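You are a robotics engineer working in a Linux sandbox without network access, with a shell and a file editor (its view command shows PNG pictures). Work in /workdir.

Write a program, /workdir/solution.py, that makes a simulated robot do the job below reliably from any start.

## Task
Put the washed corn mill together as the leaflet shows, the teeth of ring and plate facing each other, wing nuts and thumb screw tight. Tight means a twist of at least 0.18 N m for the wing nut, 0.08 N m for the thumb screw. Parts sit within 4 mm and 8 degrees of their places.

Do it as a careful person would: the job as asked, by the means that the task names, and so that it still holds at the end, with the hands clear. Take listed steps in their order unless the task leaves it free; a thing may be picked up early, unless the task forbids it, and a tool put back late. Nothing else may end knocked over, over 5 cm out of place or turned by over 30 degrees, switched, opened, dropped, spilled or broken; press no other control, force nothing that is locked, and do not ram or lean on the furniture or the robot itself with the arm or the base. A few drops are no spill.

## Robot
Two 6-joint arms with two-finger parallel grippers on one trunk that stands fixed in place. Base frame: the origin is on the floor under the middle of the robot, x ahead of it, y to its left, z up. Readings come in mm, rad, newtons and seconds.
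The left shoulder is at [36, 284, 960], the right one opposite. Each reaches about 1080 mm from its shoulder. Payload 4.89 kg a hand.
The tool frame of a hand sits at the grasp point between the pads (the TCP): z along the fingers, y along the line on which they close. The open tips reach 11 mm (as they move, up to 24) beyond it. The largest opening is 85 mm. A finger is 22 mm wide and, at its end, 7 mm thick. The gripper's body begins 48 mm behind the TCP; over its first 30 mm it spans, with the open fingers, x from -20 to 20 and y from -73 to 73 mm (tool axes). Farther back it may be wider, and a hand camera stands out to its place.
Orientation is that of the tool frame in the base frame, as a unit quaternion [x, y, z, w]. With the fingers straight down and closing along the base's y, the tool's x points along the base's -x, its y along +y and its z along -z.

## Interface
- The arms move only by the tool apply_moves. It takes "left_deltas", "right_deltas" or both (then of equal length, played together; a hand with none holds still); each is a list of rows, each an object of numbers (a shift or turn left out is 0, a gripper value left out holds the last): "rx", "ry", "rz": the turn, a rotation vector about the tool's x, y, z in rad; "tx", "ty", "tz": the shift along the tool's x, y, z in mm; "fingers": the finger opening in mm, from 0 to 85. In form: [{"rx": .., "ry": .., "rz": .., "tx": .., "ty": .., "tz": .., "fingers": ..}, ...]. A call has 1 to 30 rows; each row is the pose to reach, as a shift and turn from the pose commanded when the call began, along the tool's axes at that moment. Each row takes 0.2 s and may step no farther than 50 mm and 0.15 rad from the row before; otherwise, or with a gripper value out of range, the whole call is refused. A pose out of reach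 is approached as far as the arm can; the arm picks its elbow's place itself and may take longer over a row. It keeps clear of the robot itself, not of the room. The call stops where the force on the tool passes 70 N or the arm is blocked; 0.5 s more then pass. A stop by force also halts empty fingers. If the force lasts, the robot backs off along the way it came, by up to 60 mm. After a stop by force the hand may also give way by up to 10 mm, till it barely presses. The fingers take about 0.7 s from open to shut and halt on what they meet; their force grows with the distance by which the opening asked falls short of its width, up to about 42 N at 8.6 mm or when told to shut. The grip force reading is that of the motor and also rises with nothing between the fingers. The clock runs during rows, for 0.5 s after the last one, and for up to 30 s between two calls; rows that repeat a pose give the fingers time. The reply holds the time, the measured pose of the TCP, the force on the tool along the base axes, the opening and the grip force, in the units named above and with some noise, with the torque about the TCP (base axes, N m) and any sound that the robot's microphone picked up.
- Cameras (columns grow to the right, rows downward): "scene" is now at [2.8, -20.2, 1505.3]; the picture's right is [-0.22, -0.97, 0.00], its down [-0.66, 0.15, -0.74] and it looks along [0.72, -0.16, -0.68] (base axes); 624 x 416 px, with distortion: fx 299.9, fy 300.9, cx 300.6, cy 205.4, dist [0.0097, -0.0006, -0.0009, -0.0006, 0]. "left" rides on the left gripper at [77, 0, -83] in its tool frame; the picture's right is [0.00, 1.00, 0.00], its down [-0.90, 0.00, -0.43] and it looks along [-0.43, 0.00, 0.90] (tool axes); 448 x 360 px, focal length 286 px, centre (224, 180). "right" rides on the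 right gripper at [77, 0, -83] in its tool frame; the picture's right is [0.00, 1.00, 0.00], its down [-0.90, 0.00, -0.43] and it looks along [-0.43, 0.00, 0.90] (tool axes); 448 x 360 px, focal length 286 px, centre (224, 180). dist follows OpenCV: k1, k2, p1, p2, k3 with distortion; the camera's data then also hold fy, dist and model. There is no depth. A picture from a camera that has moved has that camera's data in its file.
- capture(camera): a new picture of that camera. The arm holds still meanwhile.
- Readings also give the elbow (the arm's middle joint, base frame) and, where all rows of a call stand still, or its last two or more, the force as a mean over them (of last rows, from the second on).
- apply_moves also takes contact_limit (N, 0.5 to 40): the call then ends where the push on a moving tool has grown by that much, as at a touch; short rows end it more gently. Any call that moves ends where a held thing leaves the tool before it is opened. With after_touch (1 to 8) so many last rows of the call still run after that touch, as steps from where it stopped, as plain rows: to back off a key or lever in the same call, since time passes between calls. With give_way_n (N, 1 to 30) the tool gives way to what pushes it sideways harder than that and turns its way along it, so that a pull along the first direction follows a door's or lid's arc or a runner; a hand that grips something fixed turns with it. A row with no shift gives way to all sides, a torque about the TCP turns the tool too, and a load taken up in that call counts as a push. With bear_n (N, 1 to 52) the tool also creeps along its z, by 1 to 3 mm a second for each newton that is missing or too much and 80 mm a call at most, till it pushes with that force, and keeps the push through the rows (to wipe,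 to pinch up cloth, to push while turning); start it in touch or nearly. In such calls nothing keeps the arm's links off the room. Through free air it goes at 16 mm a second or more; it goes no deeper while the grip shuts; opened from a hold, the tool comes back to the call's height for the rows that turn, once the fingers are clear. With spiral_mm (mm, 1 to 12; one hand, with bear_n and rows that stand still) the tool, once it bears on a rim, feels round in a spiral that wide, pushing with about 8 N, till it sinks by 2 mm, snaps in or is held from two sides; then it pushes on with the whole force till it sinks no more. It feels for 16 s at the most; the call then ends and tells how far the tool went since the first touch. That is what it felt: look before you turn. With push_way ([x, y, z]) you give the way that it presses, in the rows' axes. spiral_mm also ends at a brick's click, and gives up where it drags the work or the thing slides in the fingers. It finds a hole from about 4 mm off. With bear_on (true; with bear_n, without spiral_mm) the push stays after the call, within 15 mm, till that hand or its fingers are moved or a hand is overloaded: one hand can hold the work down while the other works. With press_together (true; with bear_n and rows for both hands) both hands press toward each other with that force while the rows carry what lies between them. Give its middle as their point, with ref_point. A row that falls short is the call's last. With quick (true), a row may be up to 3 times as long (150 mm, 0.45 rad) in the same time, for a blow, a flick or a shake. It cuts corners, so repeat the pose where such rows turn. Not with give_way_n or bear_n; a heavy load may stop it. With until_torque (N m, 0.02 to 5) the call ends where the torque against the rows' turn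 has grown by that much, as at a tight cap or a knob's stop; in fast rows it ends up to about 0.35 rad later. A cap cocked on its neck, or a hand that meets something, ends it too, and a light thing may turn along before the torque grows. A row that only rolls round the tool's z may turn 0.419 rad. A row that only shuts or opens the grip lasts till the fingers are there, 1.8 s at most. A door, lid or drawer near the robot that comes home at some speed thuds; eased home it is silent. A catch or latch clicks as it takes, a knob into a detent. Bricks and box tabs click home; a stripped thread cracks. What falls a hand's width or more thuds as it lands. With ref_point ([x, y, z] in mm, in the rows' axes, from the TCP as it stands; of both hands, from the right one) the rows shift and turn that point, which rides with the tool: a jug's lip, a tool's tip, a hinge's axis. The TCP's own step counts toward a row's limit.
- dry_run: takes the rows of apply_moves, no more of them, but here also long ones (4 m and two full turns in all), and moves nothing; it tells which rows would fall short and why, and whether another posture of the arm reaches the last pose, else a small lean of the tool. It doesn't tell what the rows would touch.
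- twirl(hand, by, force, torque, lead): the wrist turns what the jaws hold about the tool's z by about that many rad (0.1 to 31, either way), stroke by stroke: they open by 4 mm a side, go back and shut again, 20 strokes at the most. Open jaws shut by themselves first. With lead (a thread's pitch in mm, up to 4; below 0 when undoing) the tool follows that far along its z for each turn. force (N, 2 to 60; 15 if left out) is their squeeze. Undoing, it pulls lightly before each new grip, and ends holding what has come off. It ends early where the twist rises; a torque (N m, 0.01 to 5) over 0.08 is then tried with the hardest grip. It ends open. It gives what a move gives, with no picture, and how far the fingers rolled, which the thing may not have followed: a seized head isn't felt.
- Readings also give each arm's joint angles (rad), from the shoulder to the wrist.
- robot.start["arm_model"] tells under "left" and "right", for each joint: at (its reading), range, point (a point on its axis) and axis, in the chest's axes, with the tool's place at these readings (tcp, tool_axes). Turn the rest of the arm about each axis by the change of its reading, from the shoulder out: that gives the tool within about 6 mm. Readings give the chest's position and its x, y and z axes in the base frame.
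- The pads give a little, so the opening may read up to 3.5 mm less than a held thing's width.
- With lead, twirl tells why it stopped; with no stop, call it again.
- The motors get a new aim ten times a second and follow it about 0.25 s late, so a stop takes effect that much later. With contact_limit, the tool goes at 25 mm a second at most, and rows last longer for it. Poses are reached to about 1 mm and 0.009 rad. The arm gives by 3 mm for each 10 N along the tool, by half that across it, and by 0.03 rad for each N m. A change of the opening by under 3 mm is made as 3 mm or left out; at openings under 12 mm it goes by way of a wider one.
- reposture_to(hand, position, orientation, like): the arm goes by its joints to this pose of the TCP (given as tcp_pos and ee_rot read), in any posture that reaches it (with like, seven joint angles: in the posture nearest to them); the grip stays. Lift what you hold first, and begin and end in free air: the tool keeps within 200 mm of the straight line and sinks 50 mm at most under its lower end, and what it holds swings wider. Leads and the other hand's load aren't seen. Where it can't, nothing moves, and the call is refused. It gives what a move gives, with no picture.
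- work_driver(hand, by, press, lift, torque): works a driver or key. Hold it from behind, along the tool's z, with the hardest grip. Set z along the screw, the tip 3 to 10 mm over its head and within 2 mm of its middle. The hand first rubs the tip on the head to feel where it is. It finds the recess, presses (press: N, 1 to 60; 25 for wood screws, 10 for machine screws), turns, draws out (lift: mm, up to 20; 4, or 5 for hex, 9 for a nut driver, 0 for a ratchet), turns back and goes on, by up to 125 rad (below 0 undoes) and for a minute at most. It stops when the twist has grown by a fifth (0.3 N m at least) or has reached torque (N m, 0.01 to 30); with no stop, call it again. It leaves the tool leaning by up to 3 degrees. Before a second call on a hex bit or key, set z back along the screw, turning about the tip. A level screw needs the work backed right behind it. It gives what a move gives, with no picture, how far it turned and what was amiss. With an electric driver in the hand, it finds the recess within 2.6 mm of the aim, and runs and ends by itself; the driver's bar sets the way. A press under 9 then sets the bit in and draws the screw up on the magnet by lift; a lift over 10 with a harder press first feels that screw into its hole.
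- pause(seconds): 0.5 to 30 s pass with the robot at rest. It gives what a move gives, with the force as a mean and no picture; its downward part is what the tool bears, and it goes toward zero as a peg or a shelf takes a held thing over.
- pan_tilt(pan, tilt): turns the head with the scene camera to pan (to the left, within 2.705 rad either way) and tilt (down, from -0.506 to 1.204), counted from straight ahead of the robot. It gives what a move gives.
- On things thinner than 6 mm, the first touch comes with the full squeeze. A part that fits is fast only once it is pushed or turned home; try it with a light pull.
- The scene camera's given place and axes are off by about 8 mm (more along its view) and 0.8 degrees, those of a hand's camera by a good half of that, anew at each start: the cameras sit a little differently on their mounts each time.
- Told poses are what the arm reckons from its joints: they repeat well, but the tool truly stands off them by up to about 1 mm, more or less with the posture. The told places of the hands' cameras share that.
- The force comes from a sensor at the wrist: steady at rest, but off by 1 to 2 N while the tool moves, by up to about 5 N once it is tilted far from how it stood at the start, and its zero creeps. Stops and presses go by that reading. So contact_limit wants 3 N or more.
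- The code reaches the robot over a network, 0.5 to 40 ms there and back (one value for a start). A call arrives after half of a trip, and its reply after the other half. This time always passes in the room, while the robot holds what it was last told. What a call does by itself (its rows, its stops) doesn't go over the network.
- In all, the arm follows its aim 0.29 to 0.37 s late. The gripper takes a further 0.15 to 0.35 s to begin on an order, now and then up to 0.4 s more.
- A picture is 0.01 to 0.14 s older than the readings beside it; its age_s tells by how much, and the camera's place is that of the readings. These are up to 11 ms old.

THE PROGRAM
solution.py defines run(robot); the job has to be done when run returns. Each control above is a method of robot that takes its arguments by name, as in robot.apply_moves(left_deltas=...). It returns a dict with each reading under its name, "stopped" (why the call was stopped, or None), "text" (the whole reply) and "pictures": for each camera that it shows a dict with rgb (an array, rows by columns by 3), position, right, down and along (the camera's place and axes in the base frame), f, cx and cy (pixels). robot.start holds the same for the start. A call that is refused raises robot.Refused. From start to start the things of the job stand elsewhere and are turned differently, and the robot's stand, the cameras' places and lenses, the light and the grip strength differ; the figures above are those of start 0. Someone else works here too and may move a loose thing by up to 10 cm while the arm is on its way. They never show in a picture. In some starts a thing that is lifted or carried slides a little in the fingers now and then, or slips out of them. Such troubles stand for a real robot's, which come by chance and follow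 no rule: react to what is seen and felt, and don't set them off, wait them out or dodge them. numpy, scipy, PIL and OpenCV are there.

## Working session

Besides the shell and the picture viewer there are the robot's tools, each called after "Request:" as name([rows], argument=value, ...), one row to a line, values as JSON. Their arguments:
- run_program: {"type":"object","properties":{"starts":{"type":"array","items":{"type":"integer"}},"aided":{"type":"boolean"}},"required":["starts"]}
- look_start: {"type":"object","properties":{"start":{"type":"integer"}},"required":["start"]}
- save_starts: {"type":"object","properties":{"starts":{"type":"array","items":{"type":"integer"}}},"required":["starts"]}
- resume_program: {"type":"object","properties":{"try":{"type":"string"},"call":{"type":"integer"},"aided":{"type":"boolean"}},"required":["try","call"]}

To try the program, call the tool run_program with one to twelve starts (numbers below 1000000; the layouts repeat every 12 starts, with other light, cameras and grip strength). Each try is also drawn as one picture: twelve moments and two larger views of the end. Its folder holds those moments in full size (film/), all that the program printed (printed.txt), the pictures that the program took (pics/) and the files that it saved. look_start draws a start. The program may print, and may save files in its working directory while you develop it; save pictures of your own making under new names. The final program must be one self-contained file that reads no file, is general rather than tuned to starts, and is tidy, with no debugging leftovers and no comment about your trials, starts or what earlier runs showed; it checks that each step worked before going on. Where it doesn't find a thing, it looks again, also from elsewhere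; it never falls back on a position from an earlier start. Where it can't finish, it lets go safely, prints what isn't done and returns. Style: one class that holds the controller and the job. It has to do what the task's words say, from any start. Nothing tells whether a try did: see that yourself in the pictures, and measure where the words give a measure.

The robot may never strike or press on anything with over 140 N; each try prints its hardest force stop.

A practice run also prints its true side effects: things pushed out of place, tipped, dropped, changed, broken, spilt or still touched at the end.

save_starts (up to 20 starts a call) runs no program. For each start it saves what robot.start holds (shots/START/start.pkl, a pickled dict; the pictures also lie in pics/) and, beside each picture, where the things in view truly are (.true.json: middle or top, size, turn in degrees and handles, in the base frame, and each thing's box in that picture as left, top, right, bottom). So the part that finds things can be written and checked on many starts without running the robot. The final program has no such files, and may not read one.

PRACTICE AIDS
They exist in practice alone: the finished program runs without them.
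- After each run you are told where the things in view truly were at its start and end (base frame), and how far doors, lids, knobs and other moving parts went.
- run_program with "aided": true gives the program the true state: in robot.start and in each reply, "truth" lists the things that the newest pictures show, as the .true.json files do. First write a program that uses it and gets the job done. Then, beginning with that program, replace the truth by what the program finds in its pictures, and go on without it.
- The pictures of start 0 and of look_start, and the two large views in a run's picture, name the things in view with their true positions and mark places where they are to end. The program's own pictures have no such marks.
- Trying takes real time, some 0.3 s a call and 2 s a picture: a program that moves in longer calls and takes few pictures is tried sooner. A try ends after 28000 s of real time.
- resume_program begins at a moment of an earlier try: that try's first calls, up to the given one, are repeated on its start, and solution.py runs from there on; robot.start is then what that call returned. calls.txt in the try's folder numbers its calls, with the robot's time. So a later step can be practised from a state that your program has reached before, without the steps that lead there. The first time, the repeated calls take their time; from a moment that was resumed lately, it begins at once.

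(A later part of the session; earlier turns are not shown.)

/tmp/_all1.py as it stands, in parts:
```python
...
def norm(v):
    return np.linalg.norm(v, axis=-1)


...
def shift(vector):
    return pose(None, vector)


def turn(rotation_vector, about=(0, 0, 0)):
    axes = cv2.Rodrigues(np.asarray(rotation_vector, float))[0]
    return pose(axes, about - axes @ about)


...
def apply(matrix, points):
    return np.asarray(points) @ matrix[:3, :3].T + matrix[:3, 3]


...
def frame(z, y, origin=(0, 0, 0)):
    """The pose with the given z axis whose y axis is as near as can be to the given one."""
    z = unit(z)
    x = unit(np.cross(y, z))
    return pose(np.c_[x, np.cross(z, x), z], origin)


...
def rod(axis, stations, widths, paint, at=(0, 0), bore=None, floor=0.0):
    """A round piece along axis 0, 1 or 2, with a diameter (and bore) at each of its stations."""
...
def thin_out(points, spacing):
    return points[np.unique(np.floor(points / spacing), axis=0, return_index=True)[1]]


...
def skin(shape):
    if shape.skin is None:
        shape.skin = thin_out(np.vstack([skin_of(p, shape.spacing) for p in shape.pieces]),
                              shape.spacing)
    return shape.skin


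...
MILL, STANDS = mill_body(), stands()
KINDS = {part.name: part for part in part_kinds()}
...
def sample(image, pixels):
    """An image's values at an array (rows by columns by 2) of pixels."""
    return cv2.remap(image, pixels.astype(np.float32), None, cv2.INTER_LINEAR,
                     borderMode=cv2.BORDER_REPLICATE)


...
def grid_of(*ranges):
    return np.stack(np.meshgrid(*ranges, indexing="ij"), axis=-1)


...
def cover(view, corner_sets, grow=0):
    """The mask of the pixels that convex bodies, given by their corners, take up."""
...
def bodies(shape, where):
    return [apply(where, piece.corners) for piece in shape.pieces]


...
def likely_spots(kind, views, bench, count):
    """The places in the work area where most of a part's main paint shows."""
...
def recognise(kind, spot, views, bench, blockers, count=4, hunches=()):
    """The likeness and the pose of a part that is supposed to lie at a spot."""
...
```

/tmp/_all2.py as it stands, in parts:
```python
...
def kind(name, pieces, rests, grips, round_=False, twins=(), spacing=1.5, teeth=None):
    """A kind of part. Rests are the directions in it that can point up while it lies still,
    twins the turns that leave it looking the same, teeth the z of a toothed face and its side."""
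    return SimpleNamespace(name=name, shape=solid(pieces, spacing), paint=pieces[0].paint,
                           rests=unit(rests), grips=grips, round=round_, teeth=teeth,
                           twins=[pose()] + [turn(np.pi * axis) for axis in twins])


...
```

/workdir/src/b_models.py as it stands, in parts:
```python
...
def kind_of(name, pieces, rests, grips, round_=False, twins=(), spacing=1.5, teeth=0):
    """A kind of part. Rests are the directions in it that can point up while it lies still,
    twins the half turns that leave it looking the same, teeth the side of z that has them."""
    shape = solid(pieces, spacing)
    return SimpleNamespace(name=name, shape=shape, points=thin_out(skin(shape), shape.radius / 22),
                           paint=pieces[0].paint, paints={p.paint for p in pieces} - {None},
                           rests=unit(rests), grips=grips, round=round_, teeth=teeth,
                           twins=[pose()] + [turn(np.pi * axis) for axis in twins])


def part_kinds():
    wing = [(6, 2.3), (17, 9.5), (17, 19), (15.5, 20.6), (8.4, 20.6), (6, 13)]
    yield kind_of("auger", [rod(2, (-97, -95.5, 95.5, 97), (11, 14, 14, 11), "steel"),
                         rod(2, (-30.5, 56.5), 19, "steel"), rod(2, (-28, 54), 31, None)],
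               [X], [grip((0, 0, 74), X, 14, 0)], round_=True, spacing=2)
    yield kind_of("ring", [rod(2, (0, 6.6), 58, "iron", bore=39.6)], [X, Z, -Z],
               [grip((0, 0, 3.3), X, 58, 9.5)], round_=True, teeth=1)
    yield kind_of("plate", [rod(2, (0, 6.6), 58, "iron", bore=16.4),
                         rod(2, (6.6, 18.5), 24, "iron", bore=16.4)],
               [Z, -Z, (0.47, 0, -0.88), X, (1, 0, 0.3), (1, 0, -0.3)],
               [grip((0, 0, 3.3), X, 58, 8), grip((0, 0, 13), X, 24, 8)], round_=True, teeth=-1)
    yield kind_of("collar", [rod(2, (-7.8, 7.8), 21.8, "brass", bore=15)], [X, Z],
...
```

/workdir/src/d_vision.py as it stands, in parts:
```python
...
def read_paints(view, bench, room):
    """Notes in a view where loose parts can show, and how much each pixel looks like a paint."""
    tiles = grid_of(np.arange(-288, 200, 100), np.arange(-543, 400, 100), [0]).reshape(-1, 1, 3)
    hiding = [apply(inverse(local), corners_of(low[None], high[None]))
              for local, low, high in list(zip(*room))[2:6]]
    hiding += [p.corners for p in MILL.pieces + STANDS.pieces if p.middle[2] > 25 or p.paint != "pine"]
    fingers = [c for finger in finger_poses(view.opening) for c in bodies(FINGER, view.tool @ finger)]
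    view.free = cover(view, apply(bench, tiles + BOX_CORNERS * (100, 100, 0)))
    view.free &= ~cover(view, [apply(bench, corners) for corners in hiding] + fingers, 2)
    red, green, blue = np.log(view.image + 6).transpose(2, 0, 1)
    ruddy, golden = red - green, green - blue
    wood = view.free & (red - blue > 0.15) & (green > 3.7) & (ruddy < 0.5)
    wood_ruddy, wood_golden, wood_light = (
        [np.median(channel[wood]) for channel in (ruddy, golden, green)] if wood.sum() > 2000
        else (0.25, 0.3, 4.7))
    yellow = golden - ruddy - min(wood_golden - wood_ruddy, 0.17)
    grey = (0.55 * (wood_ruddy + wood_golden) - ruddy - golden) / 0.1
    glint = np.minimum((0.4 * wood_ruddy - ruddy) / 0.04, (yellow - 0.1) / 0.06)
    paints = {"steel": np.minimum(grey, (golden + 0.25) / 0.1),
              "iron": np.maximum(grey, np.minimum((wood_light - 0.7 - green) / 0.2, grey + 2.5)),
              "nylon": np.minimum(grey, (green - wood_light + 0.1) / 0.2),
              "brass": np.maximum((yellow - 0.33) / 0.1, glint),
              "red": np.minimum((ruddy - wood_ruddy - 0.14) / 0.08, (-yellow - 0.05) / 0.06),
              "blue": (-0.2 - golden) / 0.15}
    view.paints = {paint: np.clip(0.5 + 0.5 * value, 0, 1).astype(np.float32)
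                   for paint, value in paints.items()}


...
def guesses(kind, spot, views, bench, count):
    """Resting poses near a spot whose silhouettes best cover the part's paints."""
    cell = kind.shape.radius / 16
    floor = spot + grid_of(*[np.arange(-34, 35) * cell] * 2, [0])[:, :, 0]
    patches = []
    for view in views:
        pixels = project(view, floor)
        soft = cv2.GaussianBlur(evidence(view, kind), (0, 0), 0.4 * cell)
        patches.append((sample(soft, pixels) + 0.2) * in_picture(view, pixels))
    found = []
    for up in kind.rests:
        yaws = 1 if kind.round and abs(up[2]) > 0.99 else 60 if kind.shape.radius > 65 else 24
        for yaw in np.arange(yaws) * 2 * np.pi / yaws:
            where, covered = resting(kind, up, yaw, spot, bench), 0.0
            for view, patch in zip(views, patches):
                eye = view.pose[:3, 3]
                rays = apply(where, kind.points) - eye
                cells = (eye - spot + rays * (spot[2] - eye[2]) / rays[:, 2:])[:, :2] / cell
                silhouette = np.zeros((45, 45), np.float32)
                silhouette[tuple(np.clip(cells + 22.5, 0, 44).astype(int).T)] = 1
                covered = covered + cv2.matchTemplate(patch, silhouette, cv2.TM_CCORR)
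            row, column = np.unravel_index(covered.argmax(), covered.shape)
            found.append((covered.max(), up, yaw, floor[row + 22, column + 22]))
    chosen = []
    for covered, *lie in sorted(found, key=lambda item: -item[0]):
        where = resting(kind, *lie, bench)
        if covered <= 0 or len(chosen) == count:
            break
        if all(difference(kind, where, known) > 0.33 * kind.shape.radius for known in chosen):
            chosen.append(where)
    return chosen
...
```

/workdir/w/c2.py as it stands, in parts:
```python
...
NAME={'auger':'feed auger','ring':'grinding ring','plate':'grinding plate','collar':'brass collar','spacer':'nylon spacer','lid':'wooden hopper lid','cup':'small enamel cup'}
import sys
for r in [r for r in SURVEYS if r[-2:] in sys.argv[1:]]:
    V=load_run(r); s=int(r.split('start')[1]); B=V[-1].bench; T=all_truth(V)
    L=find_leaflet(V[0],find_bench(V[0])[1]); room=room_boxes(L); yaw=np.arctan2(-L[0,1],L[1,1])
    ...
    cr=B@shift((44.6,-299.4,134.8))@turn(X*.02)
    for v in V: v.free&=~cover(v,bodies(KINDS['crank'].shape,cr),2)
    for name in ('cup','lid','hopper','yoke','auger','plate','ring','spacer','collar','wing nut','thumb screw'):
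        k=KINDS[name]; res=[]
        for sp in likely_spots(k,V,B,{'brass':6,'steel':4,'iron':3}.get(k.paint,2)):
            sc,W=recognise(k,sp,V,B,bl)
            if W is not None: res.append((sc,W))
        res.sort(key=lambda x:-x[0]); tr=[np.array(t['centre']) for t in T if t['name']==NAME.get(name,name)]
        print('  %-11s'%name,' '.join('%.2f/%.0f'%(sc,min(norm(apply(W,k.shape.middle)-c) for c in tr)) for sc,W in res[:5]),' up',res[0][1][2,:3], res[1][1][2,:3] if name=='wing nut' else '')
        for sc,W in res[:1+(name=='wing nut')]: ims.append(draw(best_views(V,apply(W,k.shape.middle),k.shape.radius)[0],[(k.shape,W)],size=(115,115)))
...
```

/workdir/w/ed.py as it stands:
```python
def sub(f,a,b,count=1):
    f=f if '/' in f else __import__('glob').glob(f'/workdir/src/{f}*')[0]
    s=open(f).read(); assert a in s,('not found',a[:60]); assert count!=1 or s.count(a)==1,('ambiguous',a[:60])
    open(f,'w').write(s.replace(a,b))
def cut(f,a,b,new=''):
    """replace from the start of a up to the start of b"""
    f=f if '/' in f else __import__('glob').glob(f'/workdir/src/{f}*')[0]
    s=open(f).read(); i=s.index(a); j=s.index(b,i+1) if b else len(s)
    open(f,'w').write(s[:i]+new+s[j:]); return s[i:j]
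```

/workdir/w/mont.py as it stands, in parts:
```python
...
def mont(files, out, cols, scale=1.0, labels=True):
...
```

View /workdir/w/a.png

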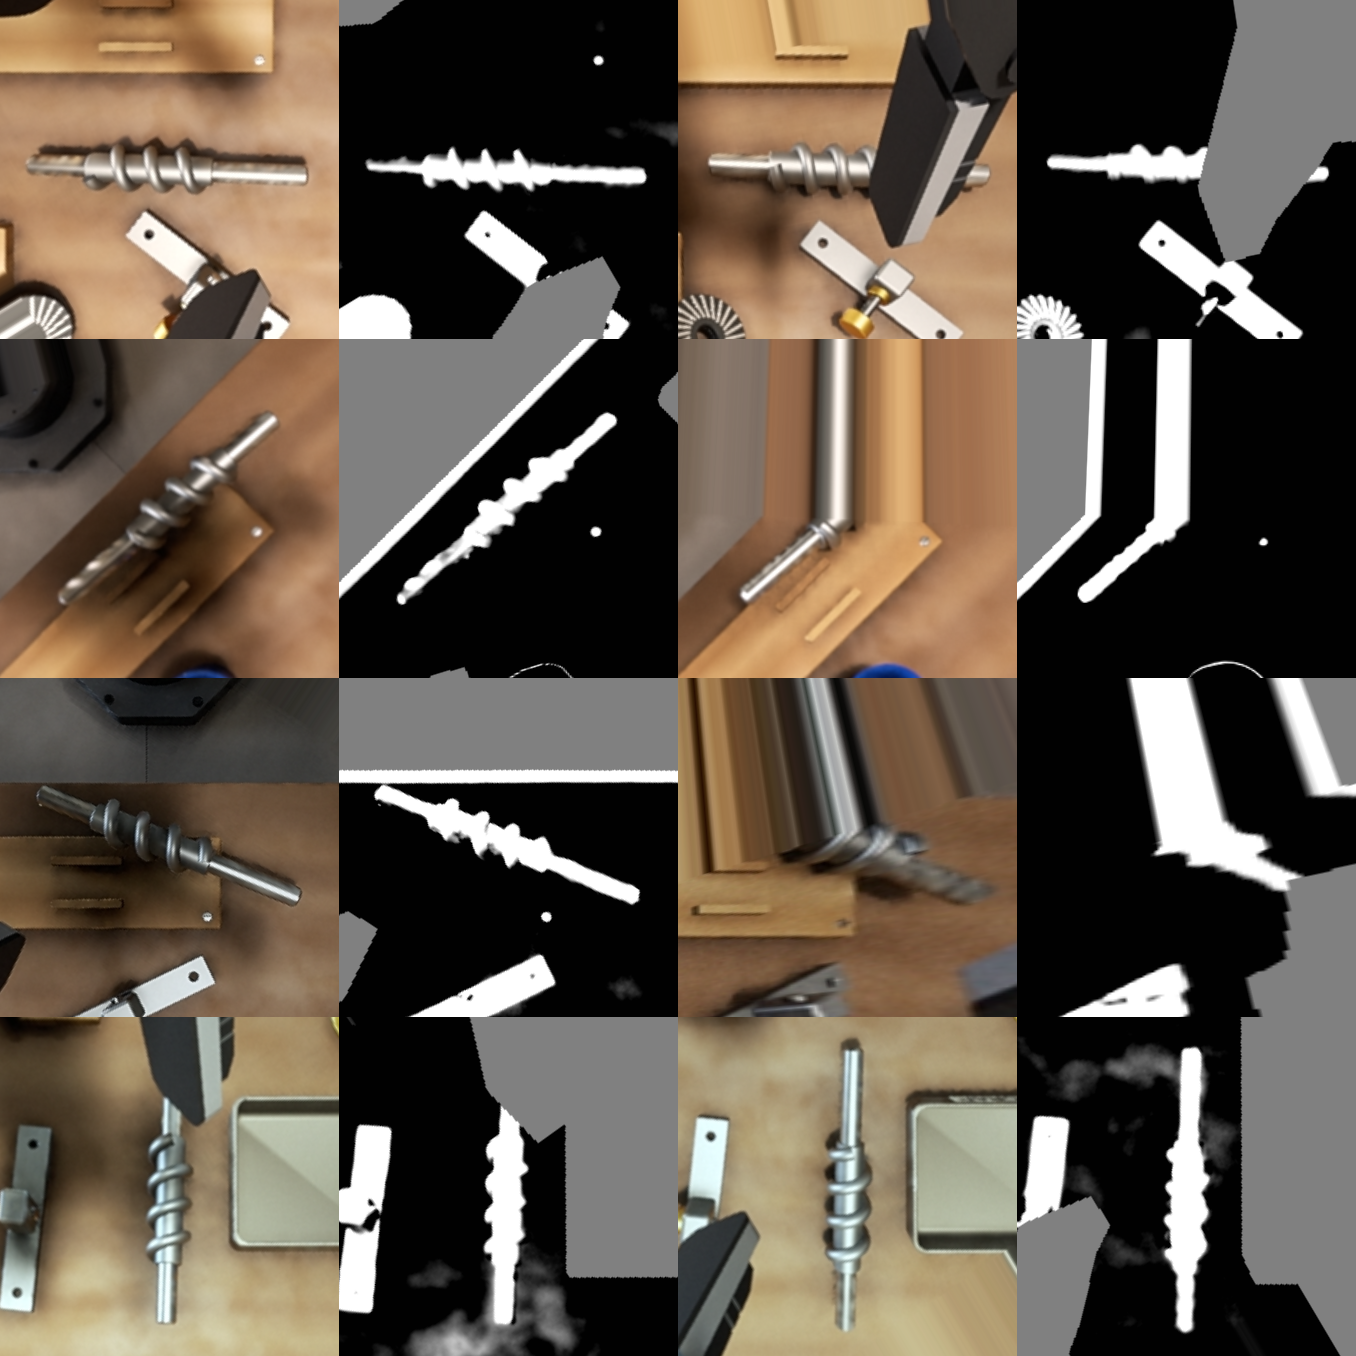

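```bash
cd /workdir && python - <<'EOF'
exec(open('/workdir/w/ed.py').read())
sub('d','np.arange(-288, 200, 100), np.arange(-543, 400, 100)','np.arange(-276, 200, 100), np.arange(-532, 400, 100)')
sub('b','rod(2, (-28, 54), 31, None)],','rod(2, (-24, 50), 25, None),\n                         rod(2, (-21, -20), 31.6, None), rod(2, (46, 47), 31.6, None)],')
sub('d','''    cell = kind.shape.radius / 16
    floor = spot + grid_of(*[np.arange(-34, 35) * cell] * 2, [0])[:, :, 0]
''','''    cell, half = kind.cell, int(1.3 * kind.shape.radius / kind.cell)
    steps = np.arange(-half - half // 2, half + half // 2 + 1) * cell
    floor = spot + grid_of(steps, steps, [0])[:, :, 0]
''')
sub('d','(sample(soft, pixels) + 0.2)','(sample(soft, pixels) + 0.4)')
sub('d','''                silhouette = np.zeros((45, 45), np.float32)
                silhouette[tuple(np.clip(cells + 22.5, 0, 44).astype(int).T)] = 1''','''                silhouette = np.zeros((2 * half + 1,) * 2, np.float32)
                silhouette[tuple(np.clip(cells + half + 0.5, 0, 2 * half).astype(int).T)] = 1''')
sub('d','floor[row + 22, column + 22]','floor[row + half, column + half]')
sub('b','''    return SimpleNamespace(name=name, shape=shape, points=thin_out(skin(shape), shape.radius / 22),
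''','''    cell = np.sqrt(shape.radius) / 3.2
    return SimpleNamespace(name=name, shape=shape, cell=cell, points=thin_out(skin(shape), 0.8 * cell),
''')
sub('/workdir/w/c2.py',"        res.sort(","""        if name in HOME: res.append(recognise(k,apply(B@HOME[name],k.shape.middle),V,B,bl+[(STANDS,B)],0,[B@HOME[name]]+[B@HOME[name]@turn(X*np.pi,k.shape.middle)]*(name=='ring')))
        res.sort(""")
sub('/workdir/w/c2.py',"import sys\n","import sys\nHOME=dict(crank=shift((44.6,-299.4,134.8))@turn(X*.02),ring=frame(Y,Z,(-206.5,18.4,37)))\n")
sub('/workdir/w/c2.py',"    for v in V: v.free&=~cover(v,bodies(KINDS['crank'].shape,cr),2)\n","")
sub('/workdir/w/c2.py',"('cup','lid',","('cup','lid','crank',")
sub('/workdir/w/c2.py',"'yoke','auger','plate','ring'","'ring','yoke','auger','plate'")
sub('/workdir/w/c2.py',"for sp in likely_spots(k,V,B,{'brass':6,'steel':4,'iron':3}.get(k.paint,2)):","for sp in likely_spots(k,V,B,{'brass':6,'steel':4,'iron':3}.get(k.paint,2)*(name not in HOME)):")
sub('/workdir/w/c2.py',"print('  %-11s'%name,' '.join('%.2f/%.0f'%(sc,min(norm(apply(W,k.shape.middle)-c) for c in tr)) for sc,W in res[:5]),' up',res[0][1][2,:3], res[1][1][2,:3] if name=='wing nut' else '')",
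"""res=[x for i,x in enumerate(res) if all(norm(x[1][:3,3]-y[1][:3,3])>20 for y in res[:i])]
        print(name[:5],' '.join('%.2f/%.0f'%(sc,min(norm(apply(W,k.shape.middle)-c) for c in tr)) for sc,W in res[:2+(name=='wing nut')]).replace('0.','.'),end='; ')
        if name=='ring' and res[0][1][:3,2]@B[:3,1]<0: print('FLIPPED',end=' ')""")
EOF
cat > w/c2.sh <<'EOF'
export OMP_NUM_THREADS=1 OPENBLAS_NUM_THREADS=1; (python w/c2.py 24 26 27 29 30 > w/o1.txt 2>&1 & python w/c2.py 28 31 32 33 34 35 >w/o2.txt 2>&1; wait); cat w/o1.txt w/o2.txt
python -c "
import sys,cv2; sys.path.insert(0,'w'); from mont import mont
mont([cv2.imread(f'w/o{s}.png') for s in (24,26,27,29,30,28,31,32,33,34,35)],'w/a.png',1)"
EOF
bash w/c2.sh
```

```text
== 2 leaflet [ 245.9  -271.96] -102
cup .53/3 .30/14; lid .48/2; crank .27/1; hoppe .59/2 .12/558; ring .47/2; yoke .58/3 .22/188; auger .36/4 .03/263; plate .53/2 .11/138; space .75/2; colla .56/3 .37/462; wing  .50/1 .46/1 .24/336; thumb .51/2 .32/458; 15.33391547203064
== 0 leaflet [ 351.3  -305.67] -108
cup .52/1; lid .49/2; crank .28/2; hoppe .51/1 .07/575; ring .43/1; yoke .64/1 .12/119; auger .27/7 .12/154; plate .52/0 .15/15; space .47/3 .03/175; colla .47/1 .36/397; wing  .54/1 .53/0 .22/74; thumb .42/2 .27/398; 15.78890872001648
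== 3 leaflet [ 265.47 -325.97] -84
cup .53/2 .37/8; lid .45/2; crank .29/1; hoppe .63/1 .24/17; ring .45/1; FLIPPED yoke .58/2 .24/197; auger .36/4 .25/37; plate .45/1 .14/525; space .57/1; colla .49/2 .40/630; wing  .61/1 .49/1 .21/213; thumb .50/1 .27/352; 15.497618675231934
== 5 leaflet [ 391.87 -198.98] -87
cup .54/1; lid .42/2; crank .31/1; hoppe .64/1 .05/274; ring .43/1; yoke .66/1 .22/251; auger .42/3 .08/508; plate .54/1 .12/104; space .61/2 .04/373; colla .53/1 .38/135; wing  .61/1 .47/1 .25/163; thumb .38/3 .28/213; 15.60355019569397
== 6 leaflet [ 356. -210.] -90
cup .51/1; lid .47/1; crank .34/0; hoppe .63/1 .09/556; ring .50/1; FLIPPED yoke .54/1 .19/104; auger .37/7 .09/243; plate .47/1 .04/55; space .66/1 .07/392; colla .46/1 .36/346; wing  .59/2 .55/1 .20/189; thumb .50/1 .29/191; 15.893768310546875
== 4 leaflet [ 366.82 -291.02] -99
cup .45/2; lid .41/2; crank .27/1; hoppe .56/1 .06/331; ring .36/0; FLIPPED yoke .58/2 .18/321; auger .34/7 .06/415; plate .48/0 .10/262; space .51/2; colla .51/1 .39/474; wing  .55/2 .54/1 .24/323; thumb .39/2 .29/471; 15.710013389587402
== 7 leaflet [ 289.47 -211.97] -84
cup .52/1; lid .39/1; crank .33/1; hoppe .56/1 .07/393; ring .38/1; yoke .61/2 .23/271; auger .29/5 .07/267; plate .59/1 .10/191; space .44/1 .07/436; colla .53/1 .29/148; wing  .56/1 .55/1 .20/164; thumb .44/1 .25/149; 15.929385423660278
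== 8 leaflet [ 244.73 -293.15] -75
cup .50/2; lid .46/2; crank .32/1; hoppe .53/1 .09/392; ring .38/1; yoke .64/1 .21/357; auger .35/3 .32/697; plate .52/1 .14/490; space .43/405 .36/380; colla .52/1 .38/261; wing  .51/2 .46/1 .21/257; thumb .45/1 .25/272; 15.329214811325073
== 9 leaflet [ 291.3  -311.67] -108
cup .52/2 .13/21; lid .44/2; crank .30/1; hoppe .56/2 .08/720; ring .37/2; FLIPPED yoke .54/2 .18/164; auger .23/5 .00/320; plate .37/2 .09/304; space .56/2 .06/261; colla .56/2 .40/397; wing  .58/3 .54/1 .21/189; thumb .47/2 .28/181; 15.504611253738403
== 10 leaflet [ 305.9  -274.04] -78
cup .58/1; lid .50/2; crank .31/0; hoppe .55/2 .24/23; ring .48/1; yoke .64/1 .19/143; auger .40/4 .25/565; plate .53/1 .14/280; space .60/1 .20/346; colla .54/1 .36/180; wing  .61/2 .57/1 .23/242; thumb .52/1 .27/393; 15.476442337036133
== 11 leaflet [ 366.82 -212.98] -81
cup .54/2; lid .42/2; crank .31/1; hoppe .73/1 .07/447; ring .56/2; yoke .59/4 .25/145; auger .43/3 .08/340; plate .59/1 .10/427; space .55/1; colla .56/1 .40/261; wing  .66/2 .57/2 .22/133; thumb .47/2 .27/256; 15.383347034454346
```

View /workdir/w/a.png

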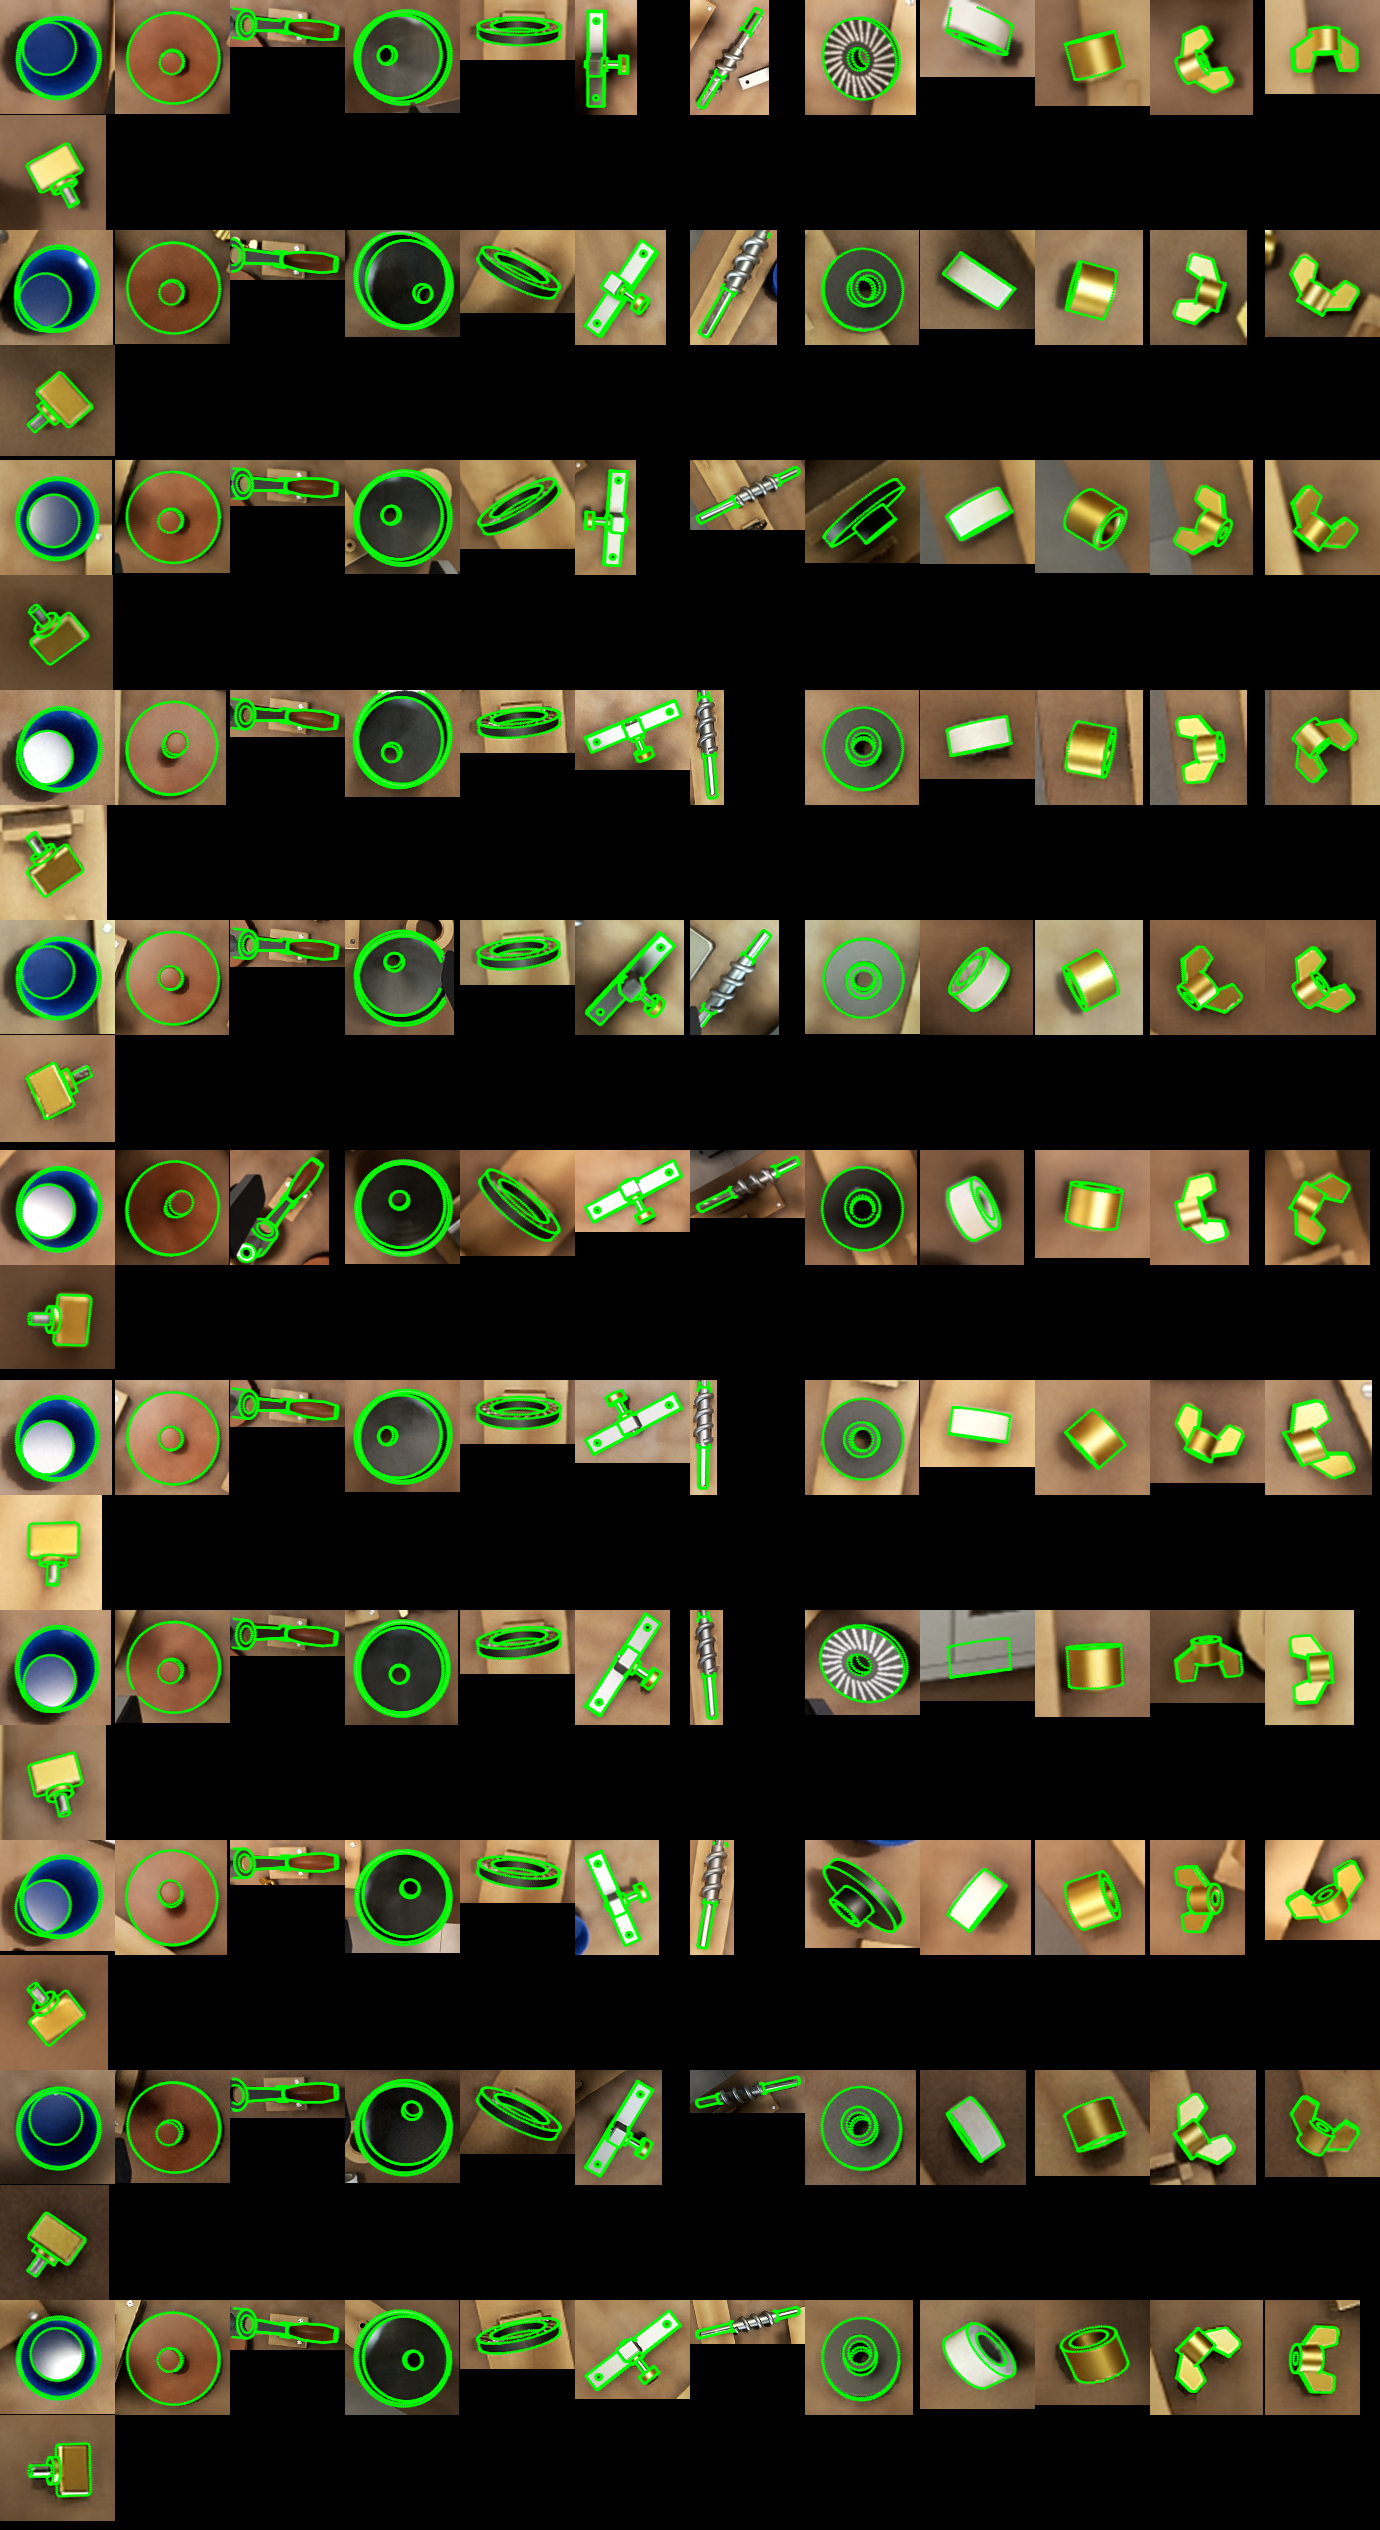

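```bash
cd /workdir && ls && ls src w && wc -l src/*.py
```

```text
pics
runs
shots
solution.py
src
start0
w
src:
a_geometry.py
b_models.py
c_arm.py
d_vision.py
e_motion.py
f_looking.py

w:
a.png
b.png
b1.py
ba0.py
c1.py
c2.py
c2.sh
c3.py
cal.pkl
dev.py
ed.py
geo.py
kin.py
lib0.py
m1.py
m2.py
m3.py
m4.py
m4lib.py
m5.py
mont.py
o1.txt
o2.txt
o24.png
o26.png
o27.png
o28.png
o29.png
o30.png
o31.png
o32.png
o33.png
o34.png
o35.png
off.py
t1.py
t2.py
v1.py
view.py
  250 src/a_geometry.py
  140 src/b_models.py
  142 src/c_arm.py
  377 src/d_vision.py
  201 src/e_motion.py
   96 src/f_looking.py
 1206 total
```

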